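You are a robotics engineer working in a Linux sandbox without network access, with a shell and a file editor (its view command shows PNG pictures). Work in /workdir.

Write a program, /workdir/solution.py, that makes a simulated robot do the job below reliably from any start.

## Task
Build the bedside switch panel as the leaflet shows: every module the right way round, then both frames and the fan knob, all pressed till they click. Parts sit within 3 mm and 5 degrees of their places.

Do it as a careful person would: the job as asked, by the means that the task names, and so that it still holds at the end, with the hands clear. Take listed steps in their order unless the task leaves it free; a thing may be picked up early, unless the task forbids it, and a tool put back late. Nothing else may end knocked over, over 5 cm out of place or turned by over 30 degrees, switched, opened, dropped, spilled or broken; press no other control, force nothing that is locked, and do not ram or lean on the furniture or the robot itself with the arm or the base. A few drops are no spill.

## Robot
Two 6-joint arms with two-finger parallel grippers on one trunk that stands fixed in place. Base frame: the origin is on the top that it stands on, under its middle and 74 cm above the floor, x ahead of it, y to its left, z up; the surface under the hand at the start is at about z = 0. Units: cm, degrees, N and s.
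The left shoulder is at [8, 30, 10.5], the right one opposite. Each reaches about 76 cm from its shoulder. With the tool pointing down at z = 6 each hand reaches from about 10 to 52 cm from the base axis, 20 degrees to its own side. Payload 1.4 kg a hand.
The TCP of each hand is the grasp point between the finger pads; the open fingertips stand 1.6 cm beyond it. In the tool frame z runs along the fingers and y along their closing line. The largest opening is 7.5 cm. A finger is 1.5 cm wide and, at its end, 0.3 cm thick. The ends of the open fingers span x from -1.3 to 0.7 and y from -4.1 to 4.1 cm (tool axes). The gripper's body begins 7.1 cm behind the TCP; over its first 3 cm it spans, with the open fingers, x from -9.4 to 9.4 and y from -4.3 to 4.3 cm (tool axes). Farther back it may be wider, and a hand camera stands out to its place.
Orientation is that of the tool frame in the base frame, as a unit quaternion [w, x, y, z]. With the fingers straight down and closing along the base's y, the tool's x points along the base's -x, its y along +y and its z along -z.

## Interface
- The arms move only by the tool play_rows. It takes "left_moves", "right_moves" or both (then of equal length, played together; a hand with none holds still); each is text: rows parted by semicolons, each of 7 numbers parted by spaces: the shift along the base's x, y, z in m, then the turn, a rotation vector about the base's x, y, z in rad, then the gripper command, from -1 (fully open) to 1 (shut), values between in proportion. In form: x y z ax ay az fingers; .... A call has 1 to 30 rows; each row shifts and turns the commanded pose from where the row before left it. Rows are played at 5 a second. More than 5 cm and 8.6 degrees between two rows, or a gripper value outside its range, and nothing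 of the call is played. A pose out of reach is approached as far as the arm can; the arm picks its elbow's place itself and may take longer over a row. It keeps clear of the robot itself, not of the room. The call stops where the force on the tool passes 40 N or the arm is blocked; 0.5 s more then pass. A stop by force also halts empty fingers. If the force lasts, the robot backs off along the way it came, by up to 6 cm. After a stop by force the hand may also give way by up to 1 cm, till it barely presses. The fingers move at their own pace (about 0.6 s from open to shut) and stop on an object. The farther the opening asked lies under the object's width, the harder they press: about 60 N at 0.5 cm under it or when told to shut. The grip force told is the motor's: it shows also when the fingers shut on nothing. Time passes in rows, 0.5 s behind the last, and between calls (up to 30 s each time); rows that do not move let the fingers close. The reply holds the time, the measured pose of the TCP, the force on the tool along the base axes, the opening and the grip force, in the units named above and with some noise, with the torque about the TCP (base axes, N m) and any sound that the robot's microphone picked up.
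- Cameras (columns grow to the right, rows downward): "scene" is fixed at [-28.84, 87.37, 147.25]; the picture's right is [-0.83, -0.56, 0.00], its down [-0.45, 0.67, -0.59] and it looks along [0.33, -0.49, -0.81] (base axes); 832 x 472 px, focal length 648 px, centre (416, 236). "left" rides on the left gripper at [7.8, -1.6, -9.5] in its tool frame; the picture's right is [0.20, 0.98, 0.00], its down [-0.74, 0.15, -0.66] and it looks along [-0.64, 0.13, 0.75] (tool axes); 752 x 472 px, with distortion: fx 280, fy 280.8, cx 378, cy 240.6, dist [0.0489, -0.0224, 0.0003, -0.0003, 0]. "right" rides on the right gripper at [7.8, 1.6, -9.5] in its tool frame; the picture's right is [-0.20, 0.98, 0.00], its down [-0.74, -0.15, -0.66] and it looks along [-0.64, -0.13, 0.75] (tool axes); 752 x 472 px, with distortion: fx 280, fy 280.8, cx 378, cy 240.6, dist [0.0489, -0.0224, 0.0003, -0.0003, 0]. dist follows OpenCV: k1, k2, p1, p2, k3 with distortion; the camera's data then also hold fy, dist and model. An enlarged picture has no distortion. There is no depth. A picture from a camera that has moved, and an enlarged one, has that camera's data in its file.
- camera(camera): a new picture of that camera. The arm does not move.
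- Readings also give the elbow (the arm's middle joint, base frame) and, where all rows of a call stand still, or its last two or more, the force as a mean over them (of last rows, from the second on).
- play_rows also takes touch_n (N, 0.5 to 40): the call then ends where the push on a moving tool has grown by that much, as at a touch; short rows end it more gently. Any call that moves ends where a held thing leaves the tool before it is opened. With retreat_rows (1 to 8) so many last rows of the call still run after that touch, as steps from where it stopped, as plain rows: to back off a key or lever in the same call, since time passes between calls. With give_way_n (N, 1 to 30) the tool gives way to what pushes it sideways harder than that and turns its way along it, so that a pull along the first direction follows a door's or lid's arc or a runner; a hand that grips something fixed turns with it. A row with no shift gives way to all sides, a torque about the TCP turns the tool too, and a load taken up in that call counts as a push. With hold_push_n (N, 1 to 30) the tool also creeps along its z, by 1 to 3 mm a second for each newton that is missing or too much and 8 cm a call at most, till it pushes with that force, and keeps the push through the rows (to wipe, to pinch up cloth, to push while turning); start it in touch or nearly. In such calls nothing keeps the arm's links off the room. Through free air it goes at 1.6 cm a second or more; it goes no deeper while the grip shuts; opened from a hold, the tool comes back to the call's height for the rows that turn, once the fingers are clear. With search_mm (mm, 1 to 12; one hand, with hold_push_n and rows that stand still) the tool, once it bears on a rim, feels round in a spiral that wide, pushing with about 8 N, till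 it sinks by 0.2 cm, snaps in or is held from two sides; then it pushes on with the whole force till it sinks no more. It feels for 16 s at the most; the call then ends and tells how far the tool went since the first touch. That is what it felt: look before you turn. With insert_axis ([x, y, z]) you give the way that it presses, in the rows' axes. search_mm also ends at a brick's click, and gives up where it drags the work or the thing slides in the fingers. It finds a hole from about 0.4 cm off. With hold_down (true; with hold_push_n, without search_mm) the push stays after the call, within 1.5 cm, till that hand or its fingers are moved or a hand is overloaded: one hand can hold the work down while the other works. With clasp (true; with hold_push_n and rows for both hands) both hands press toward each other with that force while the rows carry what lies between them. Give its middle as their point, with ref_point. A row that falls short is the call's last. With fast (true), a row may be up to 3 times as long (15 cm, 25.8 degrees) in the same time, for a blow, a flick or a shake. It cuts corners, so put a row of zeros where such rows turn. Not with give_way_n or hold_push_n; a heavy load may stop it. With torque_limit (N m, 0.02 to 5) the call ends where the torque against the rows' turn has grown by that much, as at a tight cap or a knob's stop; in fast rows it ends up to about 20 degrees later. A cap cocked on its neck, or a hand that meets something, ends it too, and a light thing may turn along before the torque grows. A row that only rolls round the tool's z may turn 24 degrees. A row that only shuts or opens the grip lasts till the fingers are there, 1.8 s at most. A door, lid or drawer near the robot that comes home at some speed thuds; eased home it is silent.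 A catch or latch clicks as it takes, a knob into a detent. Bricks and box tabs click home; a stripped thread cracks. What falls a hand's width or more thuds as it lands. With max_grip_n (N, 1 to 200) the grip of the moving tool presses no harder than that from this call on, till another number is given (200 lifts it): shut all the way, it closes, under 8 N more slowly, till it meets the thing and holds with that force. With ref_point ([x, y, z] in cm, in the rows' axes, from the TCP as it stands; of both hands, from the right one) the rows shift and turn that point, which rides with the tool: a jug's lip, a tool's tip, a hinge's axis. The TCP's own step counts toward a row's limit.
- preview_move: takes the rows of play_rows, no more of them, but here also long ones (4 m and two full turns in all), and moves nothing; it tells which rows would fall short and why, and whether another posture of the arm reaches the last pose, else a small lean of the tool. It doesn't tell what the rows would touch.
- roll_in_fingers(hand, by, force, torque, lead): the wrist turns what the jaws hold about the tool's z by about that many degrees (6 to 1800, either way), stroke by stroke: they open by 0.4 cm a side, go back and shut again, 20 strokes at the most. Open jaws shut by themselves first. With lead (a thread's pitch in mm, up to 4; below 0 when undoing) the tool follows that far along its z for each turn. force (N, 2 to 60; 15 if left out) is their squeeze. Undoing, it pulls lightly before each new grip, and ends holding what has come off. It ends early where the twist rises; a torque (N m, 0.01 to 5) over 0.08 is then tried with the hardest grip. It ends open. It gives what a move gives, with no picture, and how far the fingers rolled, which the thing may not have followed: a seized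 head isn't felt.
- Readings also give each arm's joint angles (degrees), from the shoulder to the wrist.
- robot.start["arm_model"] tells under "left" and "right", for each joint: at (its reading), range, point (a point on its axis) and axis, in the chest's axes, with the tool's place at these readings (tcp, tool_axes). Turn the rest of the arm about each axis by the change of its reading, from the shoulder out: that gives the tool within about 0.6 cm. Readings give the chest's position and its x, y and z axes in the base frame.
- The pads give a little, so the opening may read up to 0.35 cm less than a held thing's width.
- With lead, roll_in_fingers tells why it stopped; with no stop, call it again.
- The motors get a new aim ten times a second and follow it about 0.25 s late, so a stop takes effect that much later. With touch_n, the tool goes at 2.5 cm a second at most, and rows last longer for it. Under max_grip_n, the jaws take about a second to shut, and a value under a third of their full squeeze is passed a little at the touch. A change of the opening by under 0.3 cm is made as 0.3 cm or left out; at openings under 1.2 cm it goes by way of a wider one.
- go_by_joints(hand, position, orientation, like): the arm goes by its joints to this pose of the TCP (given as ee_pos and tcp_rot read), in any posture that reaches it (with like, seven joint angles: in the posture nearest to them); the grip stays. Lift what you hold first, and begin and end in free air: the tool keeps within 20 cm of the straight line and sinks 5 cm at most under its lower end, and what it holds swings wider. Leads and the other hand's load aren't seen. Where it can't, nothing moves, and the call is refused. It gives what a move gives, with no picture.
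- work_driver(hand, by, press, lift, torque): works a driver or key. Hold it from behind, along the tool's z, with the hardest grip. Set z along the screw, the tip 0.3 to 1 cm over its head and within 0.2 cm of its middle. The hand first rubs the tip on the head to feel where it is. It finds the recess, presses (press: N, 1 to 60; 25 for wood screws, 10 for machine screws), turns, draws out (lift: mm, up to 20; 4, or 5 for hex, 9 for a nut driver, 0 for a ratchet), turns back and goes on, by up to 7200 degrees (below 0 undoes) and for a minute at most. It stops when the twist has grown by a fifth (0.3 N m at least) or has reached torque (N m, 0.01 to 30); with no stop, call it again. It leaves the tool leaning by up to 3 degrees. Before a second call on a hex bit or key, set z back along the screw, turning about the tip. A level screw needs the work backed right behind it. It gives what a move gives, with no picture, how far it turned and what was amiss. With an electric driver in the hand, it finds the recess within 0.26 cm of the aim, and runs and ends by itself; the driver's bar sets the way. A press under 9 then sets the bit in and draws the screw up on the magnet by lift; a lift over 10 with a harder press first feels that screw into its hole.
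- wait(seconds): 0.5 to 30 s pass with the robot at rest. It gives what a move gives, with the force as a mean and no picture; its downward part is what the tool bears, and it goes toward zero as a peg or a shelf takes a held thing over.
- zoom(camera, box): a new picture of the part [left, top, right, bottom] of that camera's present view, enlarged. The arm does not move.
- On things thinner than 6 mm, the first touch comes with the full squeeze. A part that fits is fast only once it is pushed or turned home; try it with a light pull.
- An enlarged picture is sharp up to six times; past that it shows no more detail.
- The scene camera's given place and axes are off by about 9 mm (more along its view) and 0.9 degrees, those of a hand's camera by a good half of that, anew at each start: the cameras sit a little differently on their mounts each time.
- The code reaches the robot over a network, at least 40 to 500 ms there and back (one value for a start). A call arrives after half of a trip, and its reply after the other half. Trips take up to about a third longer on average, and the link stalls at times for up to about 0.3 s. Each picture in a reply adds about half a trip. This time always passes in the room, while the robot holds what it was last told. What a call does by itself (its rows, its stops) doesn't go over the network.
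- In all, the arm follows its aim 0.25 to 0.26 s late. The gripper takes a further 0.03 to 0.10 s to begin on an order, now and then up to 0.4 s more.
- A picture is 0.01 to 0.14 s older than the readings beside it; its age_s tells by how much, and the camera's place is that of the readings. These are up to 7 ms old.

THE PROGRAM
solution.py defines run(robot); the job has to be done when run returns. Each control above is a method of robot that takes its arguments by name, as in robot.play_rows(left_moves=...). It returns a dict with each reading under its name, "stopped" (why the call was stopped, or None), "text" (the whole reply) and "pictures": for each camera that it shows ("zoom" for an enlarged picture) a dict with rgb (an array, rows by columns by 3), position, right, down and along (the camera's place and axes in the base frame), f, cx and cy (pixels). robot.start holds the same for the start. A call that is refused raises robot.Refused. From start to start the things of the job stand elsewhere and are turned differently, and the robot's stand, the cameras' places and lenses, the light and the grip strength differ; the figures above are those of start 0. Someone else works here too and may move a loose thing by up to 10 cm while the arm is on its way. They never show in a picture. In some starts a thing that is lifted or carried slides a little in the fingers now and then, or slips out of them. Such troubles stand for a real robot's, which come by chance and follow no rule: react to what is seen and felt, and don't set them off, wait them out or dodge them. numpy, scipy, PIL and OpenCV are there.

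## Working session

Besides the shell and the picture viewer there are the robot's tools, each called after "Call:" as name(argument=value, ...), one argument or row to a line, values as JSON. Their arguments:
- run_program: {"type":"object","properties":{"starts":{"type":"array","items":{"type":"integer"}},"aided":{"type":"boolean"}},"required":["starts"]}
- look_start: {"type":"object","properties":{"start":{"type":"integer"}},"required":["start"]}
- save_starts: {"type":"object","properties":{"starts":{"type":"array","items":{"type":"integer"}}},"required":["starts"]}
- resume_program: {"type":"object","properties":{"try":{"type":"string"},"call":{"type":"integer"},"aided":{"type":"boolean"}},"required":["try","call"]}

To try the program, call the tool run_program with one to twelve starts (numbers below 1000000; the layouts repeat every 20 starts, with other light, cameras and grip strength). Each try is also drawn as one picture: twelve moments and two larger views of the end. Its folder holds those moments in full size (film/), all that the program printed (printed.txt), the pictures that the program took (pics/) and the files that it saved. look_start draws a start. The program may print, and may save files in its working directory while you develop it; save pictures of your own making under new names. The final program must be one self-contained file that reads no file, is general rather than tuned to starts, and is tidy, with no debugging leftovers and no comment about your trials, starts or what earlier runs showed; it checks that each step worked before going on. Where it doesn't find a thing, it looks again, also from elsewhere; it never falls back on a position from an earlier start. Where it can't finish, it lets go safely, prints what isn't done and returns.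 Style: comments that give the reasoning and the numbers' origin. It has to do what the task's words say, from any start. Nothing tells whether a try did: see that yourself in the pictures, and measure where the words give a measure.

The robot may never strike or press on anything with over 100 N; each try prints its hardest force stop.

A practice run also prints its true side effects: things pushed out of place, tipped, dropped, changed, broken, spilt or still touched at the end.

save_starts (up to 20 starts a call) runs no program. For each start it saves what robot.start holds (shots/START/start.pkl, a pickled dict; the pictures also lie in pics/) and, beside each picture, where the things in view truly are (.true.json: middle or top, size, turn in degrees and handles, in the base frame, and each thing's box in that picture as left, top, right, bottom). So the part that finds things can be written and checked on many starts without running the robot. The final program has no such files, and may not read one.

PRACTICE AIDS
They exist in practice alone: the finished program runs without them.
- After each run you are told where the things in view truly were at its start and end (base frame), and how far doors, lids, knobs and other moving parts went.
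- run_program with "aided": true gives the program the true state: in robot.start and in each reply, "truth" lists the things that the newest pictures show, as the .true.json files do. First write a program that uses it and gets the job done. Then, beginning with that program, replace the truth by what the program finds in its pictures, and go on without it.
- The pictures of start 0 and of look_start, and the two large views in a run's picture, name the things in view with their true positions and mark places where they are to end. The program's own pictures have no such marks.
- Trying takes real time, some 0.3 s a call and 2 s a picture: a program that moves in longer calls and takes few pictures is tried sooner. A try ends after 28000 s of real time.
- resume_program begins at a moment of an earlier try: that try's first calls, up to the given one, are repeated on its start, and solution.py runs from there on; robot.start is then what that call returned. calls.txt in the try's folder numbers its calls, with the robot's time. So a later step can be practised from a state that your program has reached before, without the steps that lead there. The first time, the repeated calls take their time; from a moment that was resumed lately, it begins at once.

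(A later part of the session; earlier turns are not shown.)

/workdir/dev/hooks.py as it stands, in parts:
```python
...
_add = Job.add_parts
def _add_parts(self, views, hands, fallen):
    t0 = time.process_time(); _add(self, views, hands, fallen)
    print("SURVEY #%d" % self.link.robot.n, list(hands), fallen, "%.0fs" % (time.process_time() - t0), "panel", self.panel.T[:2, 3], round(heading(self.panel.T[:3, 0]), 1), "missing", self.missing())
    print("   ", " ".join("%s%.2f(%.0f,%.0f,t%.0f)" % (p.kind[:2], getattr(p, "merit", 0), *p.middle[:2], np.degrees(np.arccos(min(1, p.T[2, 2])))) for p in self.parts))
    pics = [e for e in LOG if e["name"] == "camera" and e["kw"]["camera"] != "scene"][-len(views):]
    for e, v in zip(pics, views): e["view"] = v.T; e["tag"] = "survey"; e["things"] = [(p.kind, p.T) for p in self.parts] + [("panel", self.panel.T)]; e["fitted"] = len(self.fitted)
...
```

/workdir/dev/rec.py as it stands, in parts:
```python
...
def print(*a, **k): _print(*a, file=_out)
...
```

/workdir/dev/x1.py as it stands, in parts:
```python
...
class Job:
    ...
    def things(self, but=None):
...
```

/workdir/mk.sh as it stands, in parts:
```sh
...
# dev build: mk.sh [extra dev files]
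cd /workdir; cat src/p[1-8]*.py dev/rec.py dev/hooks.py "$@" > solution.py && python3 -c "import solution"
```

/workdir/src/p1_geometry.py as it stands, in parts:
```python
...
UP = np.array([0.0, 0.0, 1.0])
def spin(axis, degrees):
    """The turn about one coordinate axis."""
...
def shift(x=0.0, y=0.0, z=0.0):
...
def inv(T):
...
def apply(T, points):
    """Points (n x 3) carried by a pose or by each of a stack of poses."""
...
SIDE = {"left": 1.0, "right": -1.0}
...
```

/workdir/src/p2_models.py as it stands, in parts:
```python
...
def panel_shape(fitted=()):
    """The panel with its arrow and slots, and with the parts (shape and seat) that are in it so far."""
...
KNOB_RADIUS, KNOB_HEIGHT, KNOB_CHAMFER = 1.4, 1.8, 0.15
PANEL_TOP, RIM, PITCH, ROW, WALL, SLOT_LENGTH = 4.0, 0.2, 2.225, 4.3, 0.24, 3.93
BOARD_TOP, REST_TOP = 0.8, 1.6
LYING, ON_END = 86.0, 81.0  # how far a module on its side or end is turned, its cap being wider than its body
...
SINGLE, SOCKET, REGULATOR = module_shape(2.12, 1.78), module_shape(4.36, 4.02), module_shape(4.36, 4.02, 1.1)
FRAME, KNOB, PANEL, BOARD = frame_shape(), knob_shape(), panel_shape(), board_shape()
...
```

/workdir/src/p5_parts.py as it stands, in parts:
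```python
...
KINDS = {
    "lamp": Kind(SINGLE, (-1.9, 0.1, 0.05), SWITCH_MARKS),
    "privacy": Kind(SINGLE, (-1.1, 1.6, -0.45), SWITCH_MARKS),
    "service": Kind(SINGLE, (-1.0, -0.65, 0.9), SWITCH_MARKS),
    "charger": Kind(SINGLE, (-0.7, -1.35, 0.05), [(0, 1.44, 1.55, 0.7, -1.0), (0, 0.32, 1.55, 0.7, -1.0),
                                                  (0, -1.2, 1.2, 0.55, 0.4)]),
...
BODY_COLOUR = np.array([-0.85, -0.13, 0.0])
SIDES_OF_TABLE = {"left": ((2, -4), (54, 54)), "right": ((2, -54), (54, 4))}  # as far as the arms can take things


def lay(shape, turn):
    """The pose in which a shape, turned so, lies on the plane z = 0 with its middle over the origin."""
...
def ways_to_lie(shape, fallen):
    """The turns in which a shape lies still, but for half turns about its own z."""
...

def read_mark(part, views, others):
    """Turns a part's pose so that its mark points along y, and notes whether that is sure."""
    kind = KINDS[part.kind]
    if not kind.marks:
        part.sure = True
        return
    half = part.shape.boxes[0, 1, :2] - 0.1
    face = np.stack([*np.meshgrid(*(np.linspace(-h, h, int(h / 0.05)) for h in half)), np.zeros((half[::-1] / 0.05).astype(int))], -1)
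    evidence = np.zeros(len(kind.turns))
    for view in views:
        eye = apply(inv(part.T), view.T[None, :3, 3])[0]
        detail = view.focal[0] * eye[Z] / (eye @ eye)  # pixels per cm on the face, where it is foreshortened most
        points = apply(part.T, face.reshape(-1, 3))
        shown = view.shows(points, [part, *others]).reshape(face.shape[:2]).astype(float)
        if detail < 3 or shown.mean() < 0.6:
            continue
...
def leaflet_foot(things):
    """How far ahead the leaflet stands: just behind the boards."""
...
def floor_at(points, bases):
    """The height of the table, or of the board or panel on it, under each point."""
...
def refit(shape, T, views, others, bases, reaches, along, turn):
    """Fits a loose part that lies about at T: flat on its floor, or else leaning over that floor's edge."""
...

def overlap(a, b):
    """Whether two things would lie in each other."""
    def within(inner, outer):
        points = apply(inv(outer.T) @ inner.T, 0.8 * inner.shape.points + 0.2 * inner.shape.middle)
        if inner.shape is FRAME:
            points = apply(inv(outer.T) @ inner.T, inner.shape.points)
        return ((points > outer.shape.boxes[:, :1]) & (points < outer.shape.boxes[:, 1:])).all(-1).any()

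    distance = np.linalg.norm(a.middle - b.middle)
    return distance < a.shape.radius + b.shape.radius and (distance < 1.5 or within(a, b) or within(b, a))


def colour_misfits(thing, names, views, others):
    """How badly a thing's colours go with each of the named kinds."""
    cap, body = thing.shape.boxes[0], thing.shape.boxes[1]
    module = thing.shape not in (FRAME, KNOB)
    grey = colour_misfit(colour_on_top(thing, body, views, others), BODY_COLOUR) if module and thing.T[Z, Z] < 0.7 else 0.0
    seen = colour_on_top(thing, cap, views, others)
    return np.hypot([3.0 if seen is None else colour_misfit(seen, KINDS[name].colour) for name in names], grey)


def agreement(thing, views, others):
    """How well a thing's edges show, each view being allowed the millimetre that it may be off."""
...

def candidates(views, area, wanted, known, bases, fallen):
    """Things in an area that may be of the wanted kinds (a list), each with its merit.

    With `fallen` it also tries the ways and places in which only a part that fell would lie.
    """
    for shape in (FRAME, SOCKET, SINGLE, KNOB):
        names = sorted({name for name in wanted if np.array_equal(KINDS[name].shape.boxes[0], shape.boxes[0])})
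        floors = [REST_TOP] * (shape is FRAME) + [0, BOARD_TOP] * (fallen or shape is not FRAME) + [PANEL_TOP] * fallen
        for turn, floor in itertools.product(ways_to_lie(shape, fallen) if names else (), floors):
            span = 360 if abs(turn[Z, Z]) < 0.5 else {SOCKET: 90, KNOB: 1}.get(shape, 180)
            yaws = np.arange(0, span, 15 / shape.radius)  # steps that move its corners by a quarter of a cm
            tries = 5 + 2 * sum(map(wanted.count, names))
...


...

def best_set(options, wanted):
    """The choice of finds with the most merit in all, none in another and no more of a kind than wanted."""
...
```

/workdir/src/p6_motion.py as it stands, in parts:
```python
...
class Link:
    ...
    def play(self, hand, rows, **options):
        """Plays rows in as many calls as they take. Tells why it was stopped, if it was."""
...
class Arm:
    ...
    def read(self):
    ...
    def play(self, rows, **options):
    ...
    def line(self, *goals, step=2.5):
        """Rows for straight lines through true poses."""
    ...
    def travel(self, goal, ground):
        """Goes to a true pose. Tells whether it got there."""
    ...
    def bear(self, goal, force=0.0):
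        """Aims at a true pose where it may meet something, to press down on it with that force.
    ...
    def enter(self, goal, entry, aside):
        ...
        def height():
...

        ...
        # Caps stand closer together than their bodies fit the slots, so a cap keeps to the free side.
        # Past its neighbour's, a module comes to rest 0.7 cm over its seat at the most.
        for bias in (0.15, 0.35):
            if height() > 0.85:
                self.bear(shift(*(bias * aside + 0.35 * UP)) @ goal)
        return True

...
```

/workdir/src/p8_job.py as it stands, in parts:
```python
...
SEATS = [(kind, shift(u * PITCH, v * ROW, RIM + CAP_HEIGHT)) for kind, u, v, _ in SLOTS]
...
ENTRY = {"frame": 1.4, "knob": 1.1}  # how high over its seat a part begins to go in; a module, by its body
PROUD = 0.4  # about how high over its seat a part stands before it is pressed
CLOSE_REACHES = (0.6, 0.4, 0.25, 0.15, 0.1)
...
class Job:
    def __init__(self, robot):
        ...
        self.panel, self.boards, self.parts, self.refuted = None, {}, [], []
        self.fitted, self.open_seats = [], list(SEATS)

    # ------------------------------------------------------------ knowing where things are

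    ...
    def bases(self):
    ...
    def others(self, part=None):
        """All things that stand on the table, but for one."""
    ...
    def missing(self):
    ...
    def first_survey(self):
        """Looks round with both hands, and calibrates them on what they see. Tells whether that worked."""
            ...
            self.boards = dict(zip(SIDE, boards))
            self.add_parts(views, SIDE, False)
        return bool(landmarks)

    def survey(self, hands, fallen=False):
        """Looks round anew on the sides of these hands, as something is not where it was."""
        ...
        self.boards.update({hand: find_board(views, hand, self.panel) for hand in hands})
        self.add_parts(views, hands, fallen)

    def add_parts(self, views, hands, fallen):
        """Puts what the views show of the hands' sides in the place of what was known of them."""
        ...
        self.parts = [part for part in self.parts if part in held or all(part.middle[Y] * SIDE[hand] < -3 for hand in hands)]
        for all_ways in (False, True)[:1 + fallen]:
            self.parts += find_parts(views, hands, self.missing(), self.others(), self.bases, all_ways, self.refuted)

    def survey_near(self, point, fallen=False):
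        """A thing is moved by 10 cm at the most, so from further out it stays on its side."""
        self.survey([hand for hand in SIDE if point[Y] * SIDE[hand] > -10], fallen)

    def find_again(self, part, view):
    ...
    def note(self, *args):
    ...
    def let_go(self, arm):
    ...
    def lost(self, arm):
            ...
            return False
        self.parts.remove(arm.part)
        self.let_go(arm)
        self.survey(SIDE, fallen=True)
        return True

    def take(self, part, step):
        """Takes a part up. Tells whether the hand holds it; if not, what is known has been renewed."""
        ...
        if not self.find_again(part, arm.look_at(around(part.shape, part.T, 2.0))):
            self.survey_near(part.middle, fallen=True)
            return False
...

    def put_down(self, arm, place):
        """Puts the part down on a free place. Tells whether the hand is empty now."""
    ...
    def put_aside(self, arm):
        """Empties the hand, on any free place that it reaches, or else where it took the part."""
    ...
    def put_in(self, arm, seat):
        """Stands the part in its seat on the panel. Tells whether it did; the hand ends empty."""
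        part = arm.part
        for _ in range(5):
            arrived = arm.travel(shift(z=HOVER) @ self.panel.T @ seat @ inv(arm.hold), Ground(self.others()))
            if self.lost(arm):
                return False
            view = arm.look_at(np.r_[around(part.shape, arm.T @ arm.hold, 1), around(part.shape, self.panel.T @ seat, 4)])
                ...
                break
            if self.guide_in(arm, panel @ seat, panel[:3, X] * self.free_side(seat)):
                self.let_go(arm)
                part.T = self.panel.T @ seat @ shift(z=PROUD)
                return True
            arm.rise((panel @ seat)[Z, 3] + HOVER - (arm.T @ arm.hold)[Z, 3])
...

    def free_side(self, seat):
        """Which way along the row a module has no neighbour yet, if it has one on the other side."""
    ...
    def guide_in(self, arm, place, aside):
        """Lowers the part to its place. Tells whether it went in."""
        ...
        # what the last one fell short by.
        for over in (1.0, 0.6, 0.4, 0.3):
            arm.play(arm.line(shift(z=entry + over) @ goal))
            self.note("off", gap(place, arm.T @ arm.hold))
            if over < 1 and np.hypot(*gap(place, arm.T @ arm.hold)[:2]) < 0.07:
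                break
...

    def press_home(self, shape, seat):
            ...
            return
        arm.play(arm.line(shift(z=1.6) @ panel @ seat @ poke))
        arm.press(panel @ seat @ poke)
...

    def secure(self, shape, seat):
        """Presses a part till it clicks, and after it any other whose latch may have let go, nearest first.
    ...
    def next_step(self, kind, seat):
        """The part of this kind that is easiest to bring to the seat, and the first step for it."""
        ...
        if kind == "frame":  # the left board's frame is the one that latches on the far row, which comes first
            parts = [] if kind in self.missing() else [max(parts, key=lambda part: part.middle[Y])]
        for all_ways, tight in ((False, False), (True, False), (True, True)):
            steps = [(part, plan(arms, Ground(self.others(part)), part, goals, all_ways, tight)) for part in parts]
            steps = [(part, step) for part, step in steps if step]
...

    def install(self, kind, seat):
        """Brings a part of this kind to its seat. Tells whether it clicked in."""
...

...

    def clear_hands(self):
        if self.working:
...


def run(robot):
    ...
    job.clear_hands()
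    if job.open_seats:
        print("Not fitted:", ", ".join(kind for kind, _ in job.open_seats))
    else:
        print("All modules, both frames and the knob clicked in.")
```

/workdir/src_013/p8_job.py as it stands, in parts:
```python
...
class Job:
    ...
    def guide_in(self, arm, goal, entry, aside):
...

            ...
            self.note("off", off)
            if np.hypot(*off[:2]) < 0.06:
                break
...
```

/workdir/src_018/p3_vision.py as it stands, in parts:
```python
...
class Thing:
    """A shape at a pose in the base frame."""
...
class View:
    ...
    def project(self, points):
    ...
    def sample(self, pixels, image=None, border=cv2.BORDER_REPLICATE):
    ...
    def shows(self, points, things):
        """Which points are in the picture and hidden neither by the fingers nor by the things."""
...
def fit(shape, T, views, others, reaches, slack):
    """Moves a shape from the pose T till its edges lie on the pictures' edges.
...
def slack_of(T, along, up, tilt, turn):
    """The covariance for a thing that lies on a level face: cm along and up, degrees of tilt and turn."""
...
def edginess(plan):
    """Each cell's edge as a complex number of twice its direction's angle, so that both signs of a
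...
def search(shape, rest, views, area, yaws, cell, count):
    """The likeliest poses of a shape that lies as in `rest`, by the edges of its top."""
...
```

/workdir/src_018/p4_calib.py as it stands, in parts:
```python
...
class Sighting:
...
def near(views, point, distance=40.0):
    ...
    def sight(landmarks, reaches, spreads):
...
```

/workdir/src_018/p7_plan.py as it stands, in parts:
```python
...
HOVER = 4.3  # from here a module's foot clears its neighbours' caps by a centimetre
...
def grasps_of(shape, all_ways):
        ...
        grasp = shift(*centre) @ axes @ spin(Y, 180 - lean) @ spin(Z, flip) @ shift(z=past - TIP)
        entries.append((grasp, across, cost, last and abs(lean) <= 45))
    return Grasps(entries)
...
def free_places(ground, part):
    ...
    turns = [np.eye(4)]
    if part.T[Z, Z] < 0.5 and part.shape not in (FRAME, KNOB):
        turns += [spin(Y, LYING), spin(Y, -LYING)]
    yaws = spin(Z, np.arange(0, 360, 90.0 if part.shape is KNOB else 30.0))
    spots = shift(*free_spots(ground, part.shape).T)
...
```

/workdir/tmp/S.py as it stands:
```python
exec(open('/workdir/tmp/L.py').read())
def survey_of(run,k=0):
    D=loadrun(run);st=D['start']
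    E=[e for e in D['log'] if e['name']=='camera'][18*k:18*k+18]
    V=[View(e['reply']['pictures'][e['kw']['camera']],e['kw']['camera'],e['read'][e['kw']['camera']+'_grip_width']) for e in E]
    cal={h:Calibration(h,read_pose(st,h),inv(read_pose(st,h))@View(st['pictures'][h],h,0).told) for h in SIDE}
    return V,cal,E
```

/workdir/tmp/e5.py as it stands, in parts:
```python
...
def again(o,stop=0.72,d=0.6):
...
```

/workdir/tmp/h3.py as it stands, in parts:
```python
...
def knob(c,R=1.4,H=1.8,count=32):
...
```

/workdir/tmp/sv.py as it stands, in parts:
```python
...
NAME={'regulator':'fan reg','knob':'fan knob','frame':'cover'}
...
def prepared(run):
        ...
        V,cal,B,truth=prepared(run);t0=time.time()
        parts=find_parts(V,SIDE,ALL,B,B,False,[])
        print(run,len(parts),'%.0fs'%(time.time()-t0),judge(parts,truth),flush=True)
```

View /workdir/tmp/a.png

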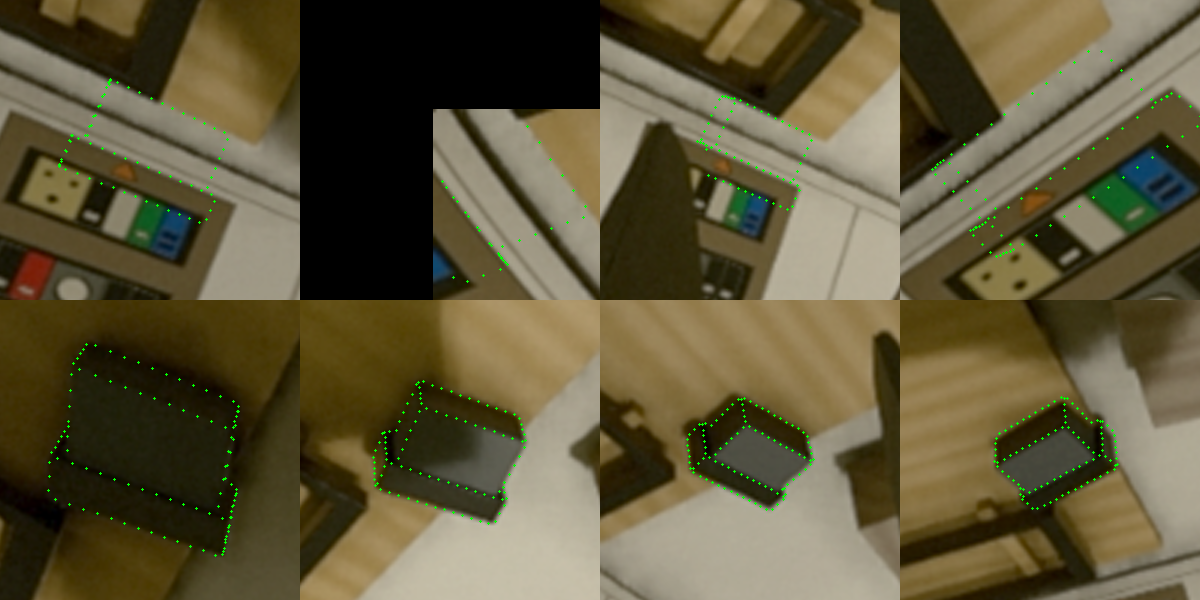

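```bash
cd /workdir && export OMP_NUM_THREADS=1 && python3 - <<'EOF'
p='src/p3_vision.py';s=open(p).read()
s+='''

def search_turns(shape, turns, views, centre, count):
    """The likeliest poses of a shape that lies in any of the turns, with its middle within 3 cm of a point.

    In each view the shape's edges are slid over a plane that faces the camera; the views' matches are
    then added up along their lines of sight.
    """
    cell = 0.2
    size = fft.next_fast_len(int(2 * (shape.radius + 3.5) / cell))
    places = centre + np.mgrid[-3:3.1:0.3, -3:3.1:0.3, -2.1:2.2:0.3].reshape(3, -1).T
    grid = (np.moveaxis(np.indices((size, size)), 0, -1) - size // 2) * cell
    planes = []
    for view in views:
        eye = view.T[:3, 3]
        axes = np.linalg.svd([centre - eye])[2][1:]
        pixels = view.project(centre + grid @ axes)
        clear = cv2.erode(view.sample(pixels, view.clear, cv2.BORDER_CONSTANT)[..., 0], np.ones((3, 3)))
        field = ndimage.gaussian_filter(edginess(np.log(view.sample(pixels))) * clear, 1.0)
        planes.append((eye, axes, fft.fft2(field.astype(np.complex64))))

    def onto(points, eye, axes):
        ray = points - eye
        return ray @ axes.T * ((centre - eye) @ (centre - eye) / (ray @ (centre - eye)))[..., None] / cell

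    best = []
    for chunk in np.array_split(turns, len(turns) * size ** 2 // 500000 + 1):
        points, scores = centre + apply(chunk, shape.points - shape.middle), 0
        for eye, axes, spectrum in planes:
            facing = np.einsum("nij,ni,mkj->nmk", chunk[:, :3, :3], eye - centre + 0 * chunk[:, :3, 3], shape.normals) > 0
            shown = np.where(shape.rounded, facing[..., 0] != facing[..., 1], facing.any(-1))
            cells = onto(points, eye, axes)
            run = (onto(points + 0.1 * apply(chunk, shape.along), eye, axes) - cells) @ [1, 1j]
            weight = shown * run ** 2 / (abs(run) + 1e-6)  # an edge that is foreshortened counts the less
            pattern = np.zeros((len(chunk), size, size), np.complex64)
            i, j = np.moveaxis(np.round(cells).astype(int) % size, -1, 0)
            np.add.at(pattern, (np.arange(len(chunk))[:, None], i, j), weight / abs(weight).sum(1, keepdims=True))
            i, j = (np.round(onto(places, eye, axes)).astype(int).T + size // 2) % size
            scores = scores + fft.ifft2(spectrum * np.conj(fft.fft2(pattern))).real[:, i, j]
        best += zip(scores.max(1), shift(*places[scores.argmax(1)].T) @ chunk @ shift(*-shape.middle))
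    poses = []
    for _, T in sorted(best, key=lambda option: -option[0]):
        if len(poses) < count and all(abs(apply(T, shape.corners) - apply(other, shape.corners)).max() > 1.2 for other in poses):
            poses.append(T)
    return poses
'''
open(p,'w').write(s)
p='src/p5_parts.py';s=open(p).read()
a=s.index('def candidates(');b=s.index('def best_set')
s=s[:a]+'''def lying_flat(shape, names, views, area, known, bases, fallen):
    """Poses in which a shape may lie on a floor; with `fallen` also as only a part that fell would lie."""
    floors = [REST_TOP] * (shape is FRAME) + [0, BOARD_TOP] * (fallen or shape is not FRAME) + [PANEL_TOP] * fallen
    for turn, floor in itertools.product(ways_to_lie(shape, fallen), floors):
        span = 360 if abs(turn[Z, Z]) < 0.5 else {SOCKET: 90, KNOB: 1}.get(shape, 180)
        yaws = np.arange(0, span, 15 / shape.radius)  # steps that move its corners by a quarter of a cm
        tries = 5 + 2 * len(names)
        for T in search(shape, shift(z=floor) @ lay(shape, turn), views, area, yaws, 0.15, 120):
            thing = Thing(shape, T)
            close = near(views, thing.middle, 36)
            if (tries and close and floor in (REST_TOP, *floor_at(apply(T, shape.corners), bases))
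                    and not any(overlap(thing, other) for other in known if other.shape is not BOARD)
                    and colour_misfits(thing, names, close, known).min() < 7):
                tries -= 1
                yield refit(shape, T, close, known, bases, (0.5, 0.3, 0.2), 0.3, 4).T


def tumbled(shape, views, spots, known, bases):
    """Poses in which a shape may lie anyhow at one of the spots: leaning, on other parts or in a slot."""
    # Steps that move a corner by about half a cm; a frame is too long and flat to come to lie steeply.
    steps = {FRAME: ((0, 180, 4), (-24, 25, 12), (-18, 19, 6)), KNOB: ((0, 360, 15), (0, 1), (0, 181, 15))}
    yaws, rolls, pitches = np.meshgrid(*(np.arange(*step) for step in steps.get(shape, ((0, 360, 15), (-75, 91, 15), (0, 181, 15)))))
    turns = (spin(Z, yaws) @ spin(X, rolls) @ spin(Y, pitches)).reshape(-1, 4, 4)
    for spot in spots:
        for floor in np.unique(floor_at(spot + np.mgrid[-2:3:4, -2:3:4, 0:1].reshape(3, -1).T, bases[:1])):
            centre = np.array([*spot[:2], floor + 1.9])
            around = centre + np.mgrid[-3:4:3, -3:4:3, 0:1].reshape(3, -1).T
            close = sorted(near(views, centre, 36), key=lambda view: np.linalg.norm(view.T[:3, 3] - centre)
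                           / (view.shows(around, bases).mean() + 0.01))
            for T in search_turns(shape, turns, close[:4], centre, 10) if len(close) > 1 else ():
                for reaches, slack in (((0.7, 0.5), (0.4, 0.4, 8, 8)), ((0.5, 0.3, 0.2), (0.3, 0.3, 5, 5))):
                    T = fit(shape, T, close[:5], known, reaches, slack_of(T, *slack)).T
                cap = apply(T, shape.boxes[:1].mean(1))
                if not any(inside(cap, other) for other in known):
                    yield T


def find_parts(views, hands, wanted, known, bases, refuted, spots):
    """Finds as many as it can of the wanted kinds of part on these hands' sides, clear of the known things.

    Near the spots a part may have tumbled. A find counts for less each time that a close look has
    refuted one like it.
    """
    def rated(shape, T, names, known):
        thing = Thing(shape, T)
        close = near(views, thing.middle, 36)
        score = agreement(thing, close, known)
        for name, misfit in zip(names, colour_misfits(thing, names, close, known) if score > 0.3 else ()):
            part = Thing(KINDS[name].shape, T, name)
            doubts = sum(other.kind == name and np.linalg.norm(other.middle - part.middle) < 0.7
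                         and other.T[:3, Z] @ T[:3, Z] > 0.95 for other in refuted)
            part.merit = score - 0.04 * misfit - 0.12 * doubts
            if part.merit > 0.25:
                read_mark(part, close, known)
                part.merit += 0.08 * (part.sure and bool(KINDS[name].marks))
                yield part

    # The arms take things up to 54 cm to the side.
    areas = [((2, min(-4 * SIDE[hand], 54 * SIDE[hand])), (leaflet_foot(bases) - 1, max(-4 * SIDE[hand], 54 * SIDE[hand])))
             for hand in hands]
    options, sure = [], []
    for fallen in (False, True):
        lacking = list((Counter(wanted) - Counter(part.kind for part in sure)).elements())
        for shape in (FRAME, SOCKET, SINGLE, KNOB):
            names = [name for name in lacking if np.array_equal(KINDS[name].shape.boxes[0], shape.boxes[0])]
            if names:
                poses = [T for area in areas for T in lying_flat(shape, names, views, area, known + sure, bases, fallen)]
                poses += tumbled(shape, views, spots if fallen else (), known + sure, bases)
                options += [part for T in poses for part in rated(shape, T, sorted(set(names)), known + sure)]
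        # Parts reach 0.4 to 0.8; grain, shadows and other things' edges about 0.25.
        parts = best_set([part for part in options if part.merit > 0.32], wanted)
        sure = [part for part in parts if part.merit > 0.45]
    return parts


'''+s[b:]
s=s.replace('''SIDES_OF_TABLE = {"left": ((2, -4), (54, 54)), "right": ((2, -54), (54, 4))}  # as far as the arms can take things\n''','')
a=s.index('def overlap(');b=s.index('def colour_misfits')
s=s[:a]+'''def inside(points, thing):
    """Whether any of the points lies in a thing."""
    local = apply(inv(thing.T), points)
    return ((local > thing.shape.boxes[:, :1]) & (local < thing.shape.boxes[:, 1:])).all(-1).any()


def overlap(a, b):
    """Whether two things would lie in each other."""
    def core(thing):
        shape = thing.shape
        return apply(thing.T, shape.points + 0.2 * (shape is not FRAME) * (shape.middle - shape.points))

    distance = np.linalg.norm(a.middle - b.middle)
    return distance < a.shape.radius + b.shape.radius and (distance < 1.5 or inside(core(a), b) or inside(core(b), a))


'''+s[b:]
open(p,'w').write(s)
EOF
sed -i 's/parts=find_parts(V,SIDE,ALL,B,B,False,\[\])/parts=find_parts(V,SIDE,ALL,B,B,[],[])/' tmp/sv.py
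cat > tmp/tb.py <<'EOF'
# tumbled search on ordinary parts (orientation unknown)
exec(open('/workdir/tmp/sv.py').read().split("\nif __name__")[0])
rng=np.random.default_rng(1)
for run in sys.argv[1:]:
    V,cal,B,truth=prepared(run);out=[];t0=time.time()
    for t in truth:
        kind=[k for k in KINDS if NAME.get(k,k) in t['name']][0];sh=KINDS[kind].shape;sh=SOCKET if sh is REGULATOR else sh
        c=np.array(t['centre'])-[0,0,.5*(kind=='regulator')];spot=c+np.r_[rng.uniform(-2.5,2.5,2),0]
        R=[(agreement(Thing(sh,T),near(V,c,36),B),np.linalg.norm(Thing(sh,T).middle-c),abs(np.degrees(np.arccos(min(1,T[2,2])))-t['tilt']),k) for k,T in enumerate(tumbled(sh,V,[spot],B,B))]
        good=[r for r in R if r[1]<.8 and r[2]<8];bad=[r for r in R if r not in good]
        out.append('%s %s/%.2f'%(kind[:3],'%.2f@%d'%(max(good)[0],min(g[3] for g in good)) if good else 'MISS',max(bad,default=[0])[0]))
    print(run,'%.0fs'%(time.time()-t0),' '.join(out),flush=True)
EOF
(python3 tmp/tb.py 018_start0 018_start13 018_start15 > tmp/sv1.txt 2>&1 &  python3 tmp/tb.py 018_start17 018_start19 018_start7 > tmp/sv2.txt 2>&1; wait); cat tmp/sv1.txt tmp/sv2.txt
```

```text
018_start0 20s lam 0.59@0/0.52 lam 0.66@4/0.44 reg 0.55@0/0.44 pri 0.66@1/0.45 lam 0.56@0/0.41 cha 0.69@0/0.39 ser 0.52@0/0.48 bla 0.72@0/0.47 lam 0.62@1/0.49 soc 0.65@1/0.53 fra MISS/0.57 fra 0.52@1/0.62 kno 0.50@2/0.51
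018_start13 25s lam 0.65@3/0.51 lam 0.54@0/0.43 reg 0.61@1/0.53 pri 0.47@8/0.39 lam 0.56@0/0.37 cha 0.67@0/0.45 ser 0.68@4/0.54 bla 0.59@0/0.42 lam 0.65@0/0.48 soc 0.56@2/0.63 fra 0.48@1/0.50 fra 0.62@8/0.59 kno 0.46@0/0.59
018_start15 21s lam 0.60@0/0.41 lam 0.71@0/0.47 reg 0.63@0/0.44 pri 0.69@0/0.40 lam 0.70@1/0.43 cha 0.72@0/0.45 ser 0.61@0/0.55 bla 0.72@0/0.49 lam 0.62@2/0.47 soc 0.72@1/0.44 fra 0.55@0/0.53 fra 0.59@0/0.57 kno 0.59@0/0.59
018_start17 24s lam 0.54@1/0.49 lam 0.48@2/0.39 reg 0.66@0/0.47 pri 0.71@0/0.44 lam 0.63@0/0.40 cha 0.67@0/0.43 ser 0.62@2/0.42 bla 0.71@0/0.46 lam 0.64@0/0.51 soc 0.62@0/0.53 fra MISS/0.52 fra 0.56@0/0.51 kno 0.54@0/0.56
018_start19 23s lam 0.52@8/0.49 lam 0.59@0/0.44 reg 0.50@1/0.44 pri 0.67@1/0.41 lam 0.69@0/0.47 cha 0.46@0/0.45 ser 0.64@1/0.44 bla 0.60@0/0.43 lam MISS/0.49 soc 0.56@6/0.44 fra 0.48@0/0.47 fra 0.56@0/0.51 kno 0.52@0/0.49
018_start7 25s lam 0.66@4/0.57 lam 0.71@0/0.48 reg 0.63@1/0.45 pri 0.70@2/0.53 lam 0.69@0/0.48 cha 0.76@2/0.46 ser 0.58@0/0.40 bla 0.68@0/0.43 lam MISS/0.54 soc 0.75@0/0.50 fra 0.66@0/0.55 fra 0.53@1/0.56 kno 0.48@1/0.52
```

```bash
cd /workdir && export OMP_NUM_THREADS=1 && cat > tmp/tb2.py <<'EOF'
exec(open('/workdir/tmp/sv.py').read().split("\nif __name__")[0])
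rng=np.random.default_rng(1)
for run in sys.argv[1:]:
    V,cal,B,truth=prepared(run)
    for t in truth:
        if 'cover' not in t['name']: continue
        sh=FRAME;c=np.array(t['centre']);spot=c+np.r_[rng.uniform(-2.5,2.5,2),0];t0=time.time()
        R=[(agreement(Thing(sh,T),near(V,c,36),B),Thing(sh,T).middle-c,np.degrees(np.arccos(min(1,T[2,2]))),k) for k,T in enumerate(tumbled(sh,V,[spot],B,B))]
        print(run,'%.0fs'%(time.time()-t0),' '.join('%.2f%s t%.0f@%d'%(a,d.round(1),t,k) for a,d,t,k in sorted(R,key=lambda r:-r[0])[:3]))
EOF
python3 tmp/tb2.py 018_start0 018_start13 018_start17 018_start7
```

```text
018_start0 2s 0.58[ 0.2 -0.  -0.2] t0@1 0.58[ 0.9  0.2 -1. ] t3@0 0.56[ 2.2  0.3 -2.9] t46@5
018_start0 2s 0.61[ 0.8 -0.2 -1. ] t3@0 0.58[ 1.  -0.2 -1.3] t5@2 0.52[ 0.  -0.1 -0.1] t4@5
018_start13 3s 0.51[ 0.2 -0.  -0.5] t17@1 0.49[ 0.2  0.1 -0.5] t17@2 0.48[-0.   0.2  0.1] t4@0
018_start13 2s 0.53[ 0.6 -0.4 -1.4] t29@2 0.51[ 0.1 -0.2  0.5] t12@5 0.51[ 0.1 -0.2  0.5] t12@7
018_start17 2s 0.53[ 0.3  0.  -0.2] t0@0 0.51[ 0.7  0.2 -0.7] t4@2 0.49[ 0.6  0.1 -0.5] t3@1
018_start17 2s 0.56[ 0.2 -0.1 -0. ] t0@3 0.55[ 0.1 -0.1 -0.1] t2@0 0.53[ 1.  -0.2 -1.1] t2@7
018_start7 2s 0.69[ 0.2  0.1 -0.1] t0@0 0.69[ 0.2  0.1 -0.1] t0@4 0.64[-0.1  0.1  0.3] t3@2
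018_start7 2s 0.56[ 0.5  0.  -0.7] t4@0 0.54[-0.2 -0.  -0. ] t2@1 0.52[-0.2 -0.   0.1] t4@3
```

```bash
cd /workdir && export OMP_NUM_THREADS=1 && python3 - <<'EOF'
def sub(p,pairs):
    s=open(p).read()
    for a,b in pairs:
        assert a in s,a
        s=s.replace(a,b)
    open(p,'w').write(s)
sub('src/p5_parts.py',[
('''                cap = apply(T, shape.boxes[:1].mean(1))
                if not any(inside(cap, other) for other in known):
                    yield T''','''                # Only a module's foot can be sunk in something, and only in the panel.
                cap, corners = apply(T, shape.boxes[:1].mean(1)), apply(T, shape.corners)
                if not any(inside(cap, other) for other in known) and min(corners[:, Z] - floor_at(corners, bases[1:])) > -0.4:
                    yield T'''),
("KNOB: ((0, 360, 15), (0, 1), (0, 181, 15))","KNOB: ((0, 360, 15), (0, 1), (0, 91, 15))"),
('''    kind = KINDS[part.kind]
    if not kind.marks:
        part.sure = True
        return
''','''    kind = KINDS[part.kind]
    if part.shape is KNOB:
        read_hole(part, views, others)
    if not kind.marks:
        return
'''),
("0.08 * (part.sure and bool(KINDS[name].marks))","0.08 * part.sure"),
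('''def read_mark(part, views, others):''','''def read_hole(knob, views, others):
    """Turns a knob's pose over if the views show its hole, a dark spot, in its top, or show none in its foot."""
    ring = spin(Z, np.arange(8) * 45.0)[:, :3, X]
    evidence = 0.0
    for view, (z, outward) in itertools.product(views, ((0, 1), (-KNOB_HEIGHT, -1))):
        eye = apply(inv(knob.T), view.T[None, :3, 3])[0]
        points = apply(knob.T, np.r_[0.12 * ring, 0.75 * ring] + z * UP)
        detail = view.focal[0] * outward * (eye[Z] - z) / (eye @ eye)
        if detail > 4 and view.shows(points, [knob, *others]).all():
            middle, around = np.log(view.sample(view.project(points))).mean(-1).reshape(2, -1)
            evidence += outward * detail * np.clip(np.percentile(around, 20) - np.median(middle) - 0.2, -0.2, 0.2)
    if evidence > 0:
        knob.T = knob.T @ shift(z=-KNOB_HEIGHT) @ spin(Y, 180)


def read_mark(part, views, others):'''),
])
sub('src/p7_plan.py',[
('''        entries.append((grasp, across, cost, last and abs(lean) <= 45))''','''        # With its camera high the hand sees only a part's face, too little to measure where its foot is.
        entries.append((grasp, across, cost, last and abs(lean) <= 45 and grasp[Z, X] < 0.35))'''),
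('''    if part.T[Z, Z] < 0.5 and part.shape not in (FRAME, KNOB):
        turns += [spin(Y, LYING), spin(Y, -LYING)]
    yaws = spin(Z, np.arange(0, 360, 90.0 if part.shape is KNOB else 30.0))''','''    if part.T[Z, Z] < 0.5 and part.shape is not FRAME:
        turns += [spin(Y, side * (90 if part.shape is KNOB else LYING)) for side in (1, -1)]
    yaws = spin(Z, np.arange(0, 360, 90.0 if part.shape is KNOB and len(turns) == 1 else 30.0))'''),
])
sub('src/p6_motion.py',[
('''        # Past its neighbour's, a module comes to rest 0.7 cm over its seat at the most.
        for bias in (0.15, 0.35):
            if height() > 0.85:
                self.bear(shift(*(bias * aside + 0.35 * UP)) @ goal)
        return True''','''        # A module's clips take up to 6 N to pass the rim; its latch begins 0.7 cm over the seat.
        for bias, force in ((0.15, 0), (0.15, 3), (0.35, 5)):
            if height() > 0.9:
                self.bear(shift(*(bias * aside + 0.35 * UP)) @ goal, force)
        return height() < 0.66 * entry and self.holds  # a third of the way in, it stays upright by itself'''),
])
sub('src/p8_job.py',[
("PROUD = 0.4  # about","PROUD = 0.6  # about"),
('''        self.fitted, self.open_seats = [], list(SEATS)
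''','''        self.fitted, self.open_seats = [], list(SEATS)
        self.spots = set()  # where a part may have tumbled, on a grid of 5 cm
'''),
("self.add_parts(views, SIDE, False)","self.add_parts(views, SIDE)"),
("def survey(self, hands, fallen=False):","def survey(self, hands):"),
("self.add_parts(views, hands, fallen)\n","self.add_parts(views, hands)\n"),
("def add_parts(self, views, hands, fallen):","def add_parts(self, views, hands):"),
('''        for all_ways in (False, True)[:1 + fallen]:
            self.parts += find_parts(views, hands, self.missing(), self.others(), self.bases, all_ways, self.refuted)

    def survey_near(self, point, fallen=False):
        """A thing is moved by 10 cm at the most, so from further out it stays on its side."""
        self.survey([hand for hand in SIDE if point[Y] * SIDE[hand] > -10], fallen)
''','''        spots = np.array(sorted(self.spots), float)
        self.parts += find_parts(views, hands, self.missing(), self.others(), self.bases, self.refuted, spots)

    def suspect(self, point, reach):
        """Notes that a part may have tumbled within so many cm of a point."""
        self.spots |= {(x, y, 0) for x in range(5, 50, 5) for y in range(-50, 51, 5)
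                       if np.hypot(x - point[X], y - point[Y]) < reach}

    def survey_near(self, point):
        """A thing is moved by 10 cm at the most, so from further out it stays on its side."""
        self.suspect(point, 7)
        self.survey([hand for hand in SIDE if point[Y] * SIDE[hand] > -10])
'''),
('''        self.parts.remove(arm.part)
        self.let_go(arm)
        self.survey(SIDE, fallen=True)
        return True''','''        part = arm.part
        self.parts.remove(part)
        self.let_go(arm)
        self.survey_near(part.middle)
        return True'''),
("self.survey_near(part.middle, fallen=True)","self.survey_near(part.middle)"),
("        for _ in range(5):\n            arrived = arm.travel(shift(z=HOVER) @ self.panel.T","        for attempt in range(7):\n            arrived = arm.travel(shift(z=HOVER) @ self.panel.T"),
('''            if self.guide_in(arm, panel @ seat, panel[:3, X] * self.free_side(seat)):
                self.let_go(arm)
                part.T = self.panel.T @ seat @ shift(z=PROUD)
                return True''','''            # Each new attempt aims a little elsewhere, in a sunflower's pattern, lest the same error recur.
            beside = shift(*0.07 * np.sqrt(attempt) * spin(Z, 137.5 * attempt)[:3, X])
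            if self.guide_in(arm, beside @ panel @ seat, panel[:3, X] * self.free_side(seat)):
                self.let_go(arm)
                return True'''),
("for over in (1.0, 0.6, 0.4, 0.3):","for over in (1.0, 0.7, 0.5, 0.4, 0.3):"),
("[:2]) < 0.07:","[:2]) < 0.06:"),
("arm.play(arm.line(shift(z=1.6) @ panel @ seat @ poke))","arm.play(arm.line(shift(z=1.8) @ panel @ seat @ poke))"),
('''            parts = [] if kind in self.missing() else [max(parts, key=lambda part: part.middle[Y])]
''','''            parts = [] if kind in self.missing() else [max(parts, key=lambda part: part.middle[Y])]
        parts = [part for part in parts if part.middle[Z] > PANEL_TOP] or parts  # one on the panel is in the way
'''),
])
s=open('src/p8_job.py').read()
a=s.index('    def install(self');b=s.index('    def clear_hands')
s=s[:a]+'''    def bring(self, kind, seat):
        """Stands a part of this kind in its seat. Gives that part, or None."""
        reaches = [0, 15, 0, 70]  # how far round the panel each further search looks for a part that tumbled
        for _ in range(24):
            # A part that is lost may lie on the seat, so it is searched for before another one is brought.
            part, step = (None, None) if kind in self.missing() and len(reaches) > 2 else self.next_step(kind, seat)
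            self.note("step", kind, part, step)
            if step is None:
                if not reaches:
                    break
                self.suspect(self.panel.middle, reaches.pop(0))
                self.survey(SIDE)
                for arm in self.arms.values():
                    arm.barred = []
            elif self.take(part, step):
                if step.last:
                    if self.put_in(step.arm, inv(self.panel.T) @ step.place):
                        return part
                elif not self.put_down(step.arm, step.place):
                    self.put_aside(step.arm)
        return None

    def install(self):
        """Fits the next part of the leaflet. Tells whether it clicked in."""
        (kind, seat), snaps = self.open_seats[0], self.link.snaps
        self.spots = set()
        for arm in self.arms.values():
            arm.barred = []
        for _ in range(4):
            part = self.bring(kind, seat)
            if part is None:
                break
            self.parts.remove(part)
            self.open_seats.pop(0)
            self.secure(part.shape, seat)
            if self.link.snaps > snaps:
                self.fitted.append((part.shape, seat))
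                self.panel.shape = panel_shape(self.fitted)
                return True
            # It is taken out and put in anew.
            self.open_seats.insert(0, (kind, seat))
            self.parts.append(Thing(part.shape, self.panel.T @ seat @ shift(z=PROUD), kind))
        return False

    def build(self):
        if not any(self.first_survey() for _ in range(3)):
            return
        if self.missing():  # what isn't found isn't kept clear of either
            self.survey(SIDE)
        while self.open_seats and self.install():
            pass

'''+s[b:]
s=s.replace('''    if job.open_seats:
        print("Not fitted:", ", ".join(kind for kind, _ in job.open_seats))
    else:''','''    if job.open_seats:
        print("Not fitted:", ", ".join(kind for kind, _ in job.open_seats))
    elif job.link.snaps - job.link.pops < len(SEATS):
        print("All parts are in their places, but a latch was heard to let go and did not take again.")
    else:''')
open('src/p8_job.py','w').write(s)
sub('dev/hooks.py',[("def _add_parts(self, views, hands, fallen):","def _add_parts(self, views, hands):"),("_add(self, views, hands, fallen)","_add(self, views, hands)"),("list(hands), fallen,","list(hands), len(self.spots),")])
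EOF
./mk.sh && cat tmp/ps.py | head -40; (python3 tmp/sv.py $(cd runs; ls -d 018_*) > tmp/sv1.txt 2>&1 &  python3 tmp/sv.py $(cd runs; ls -d 016_*) > tmp/sv2.txt 2>&1; wait); cat tmp/sv1.txt tmp/sv2.txt | cut -c1-150
```

```text
# planning-only simulation of the whole job on truth layouts
exec(open('/workdir/tmp/L.py').read());use('t10')
import json
KIND={'lamp switch':'lamp','fan regulator':'regulator','privacy switch':'privacy','charger module':'charger','service switch':'service','blank module':'blank','socket module':'socket','cover frame':'frame','fan knob':'knob'}
class FA:
    def __init__(s,h,c): s.hand,s.calibration,s.barred,s.part=h,c,[],None
_cache={}
def world(s,seed=0):
    rng=np.random.default_rng(seed+s*100)
    cs=s if (s in STARTS and seed==0) else rng.choice(STARTS)
    f=f'/workdir/tmp/w{cs}.pkl'
    if not os.path.exists(f):
        V,cal,M=setup(cs);P=truth_things(V)
        pickle.dump(({h:(c.start,c.told_seat,c.finger_seat,c.errors) for h,c in cal.items()},[m.T for m in M],[(p.kind,p.T,p.truth['centre']) for p in P]),open(f,'wb'))
    C,M,P=pickle.load(open(f,'rb'))
    cal={}
    for h in SIDE:
        c=cal[h]=Calibration(h,*C[h][:2]);c.finger_seat=C[h][2];c.set_errors(e12(C[h][3]))
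    T={}
    for cam in ('scene','left','right'):
        for t in json.load(open(f'/workdir/shots/{s}/pics/000_{cam}.true.json'))['things']: T[(t['name'],tuple(t['centre']))]=t
    fitted=pickle.load(open(f'/workdir/tmp/w{s}.pkl','rb'))[2] if os.path.exists(f'/workdir/tmp/w{s}.pkl') else []
    job=Job.__new__(Job);job.arms={h:FA(h,cal[h]) for h in SIDE};job.parts=[];job.boards={};job.fitted=[];job.refuted=[];job.open_seats=list(SEATS)
    for t in T.values():
        x,y,z=t['centre']
        if t['name']=='switch panel': job.panel=Thing(PANEL,shift(x,y,PANEL_TOP)@spin(Z,t['yaw']),'panel')
        elif t['name']=='parts board': job.boards['left' if y>0 else 'right']=Thing(BOARD,shift(x,y,BOARD_TOP)@spin(Z,t['yaw']),'board')
        elif t['name'] in KIND:
            sh,G=guesses(t);g=G[rng.integers(len(G))]
            for k,TT,c in fitted:
                if k==t['name'] and np.linalg.norm(np.subtract(c,t['centre']))<.3: g=TT
            job.parts.append(Thing(sh,g,KIND[t['name']]))
    return job
def simulate(job,verbose=True):
    out=[];n=0;fail=0
    ln=lambda T:np.degrees(np.arctan2(-T[2,0],-T[2,2]))
    for k_,(kind,seat) in enumerate(SEATS):
        job.open_seats=SEATS[k_:]
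        if not any(p.kind==kind for p in job.parts): out.append(kind[:3]+':none');continue
        txt=kind[:3]+':'
018_start0 13 21s low 0.47 
018_start1 13 21s low 0.47 
018_start12 13 30s low 0.43 
018_start13 13 21s low 0.47 off socket 0.65 d0.6 t1/0; off charger 0.70 d0.6 t0/0; off privacy 0.49 d0.5 t86/86
018_start15 13 56s low 0.42 off service 0.50 d0.6 t86/86
018_start17 13 20s low 0.49 off blank 0.68 d0.6 t65/64
018_start19 13 59s low 0.41 off privacy 0.72 d0.5 t88/86; off charger 0.41 d0.6 t85/86; off lamp 0.57 d0.5 t86/86; PHANTOM frame 0.52 [ 44. -26.   1.]
018_start2 13 21s low 0.57 
018_start3 13 53s low 0.44 off socket 0.71 d0.5 t0/0
018_start5 13 21s low 0.52 
018_start7 13 58s low 0.39 off lamp 0.59 d0.5 t86/86
018_start9 13 22s low 0.54 off charger 0.59 d0.5 t86/86; off lamp 0.65 d0.6 t86/86
016_start1 13 31s low 0.43 
016_start12 13 34s low 0.40 
016_start13 13 61s low 0.39 off socket 0.67 d0.5 t1/0
016_start15 13 58s low 0.44 off service 0.51 d0.6 t86/86
016_start17 13 22s low 0.50 off blank 0.57 d0.8 t66/64
016_start2 13 22s low 0.55 
016_start3 13 22s low 0.48 off socket 0.68 d0.5 t1/0; off privacy 0.53 d0.5 t87/86
016_start4 13 20s low 0.45 
016_start5 13 20s low 0.53 
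016_start6 13 21s low 0.47 
016_start7 13 55s low 0.39 
016_start9 13 22s low 0.56 off lamp 0.64 d0.6 t86/86
```

```bash
cd /workdir && export OMP_NUM_THREADS=1 && python3 - <<'EOF'
p='src/p5_parts.py';s=open(p).read()
for a,b in [("for other in known if other.shape is not BOARD)","for other in known if other.shape is not BOARD or shape is FRAME)"),
("def rated(shape, T, names, known):","def rated(shape, T, names, known, fallen):"),
("part.merit = score - 0.04 * misfit - 0.12 * doubts","part.merit = score - 0.04 * misfit - 0.12 * doubts - 0.05 * fallen"),
("sorted(set(names)), known + sure)]","sorted(set(names)), known + sure, fallen)]")]:
    assert a in s,a;s=s.replace(a,b)
open(p,'w').write(s)
EOF
(python3 tmp/sv.py 018_start19 018_start7 > tmp/sv1.txt 2>&1 & timeout 400 python3 tmp/ps.py 0 3 10 12 14 16 18 > tmp/sv2.txt 2>&1; wait); cat tmp/sv1.txt tmp/sv2.txt | cut -c1-260; ./mk.sh
```

```text
018_start19 13 49s low 0.41 off privacy 0.72 d0.5 t88/86; off charger 0.41 d0.6 t85/86; off lamp 0.57 d0.5 t86/86
018_start7 13 55s low 0.39 off lamp 0.59 d0.5 t86/86
3 13 23 32s 
10 13 20 32s 
12 13 23 32s 
14 12 16 13s lam:none
16 13 16 8s 
18 12 23 30s lam:none
```

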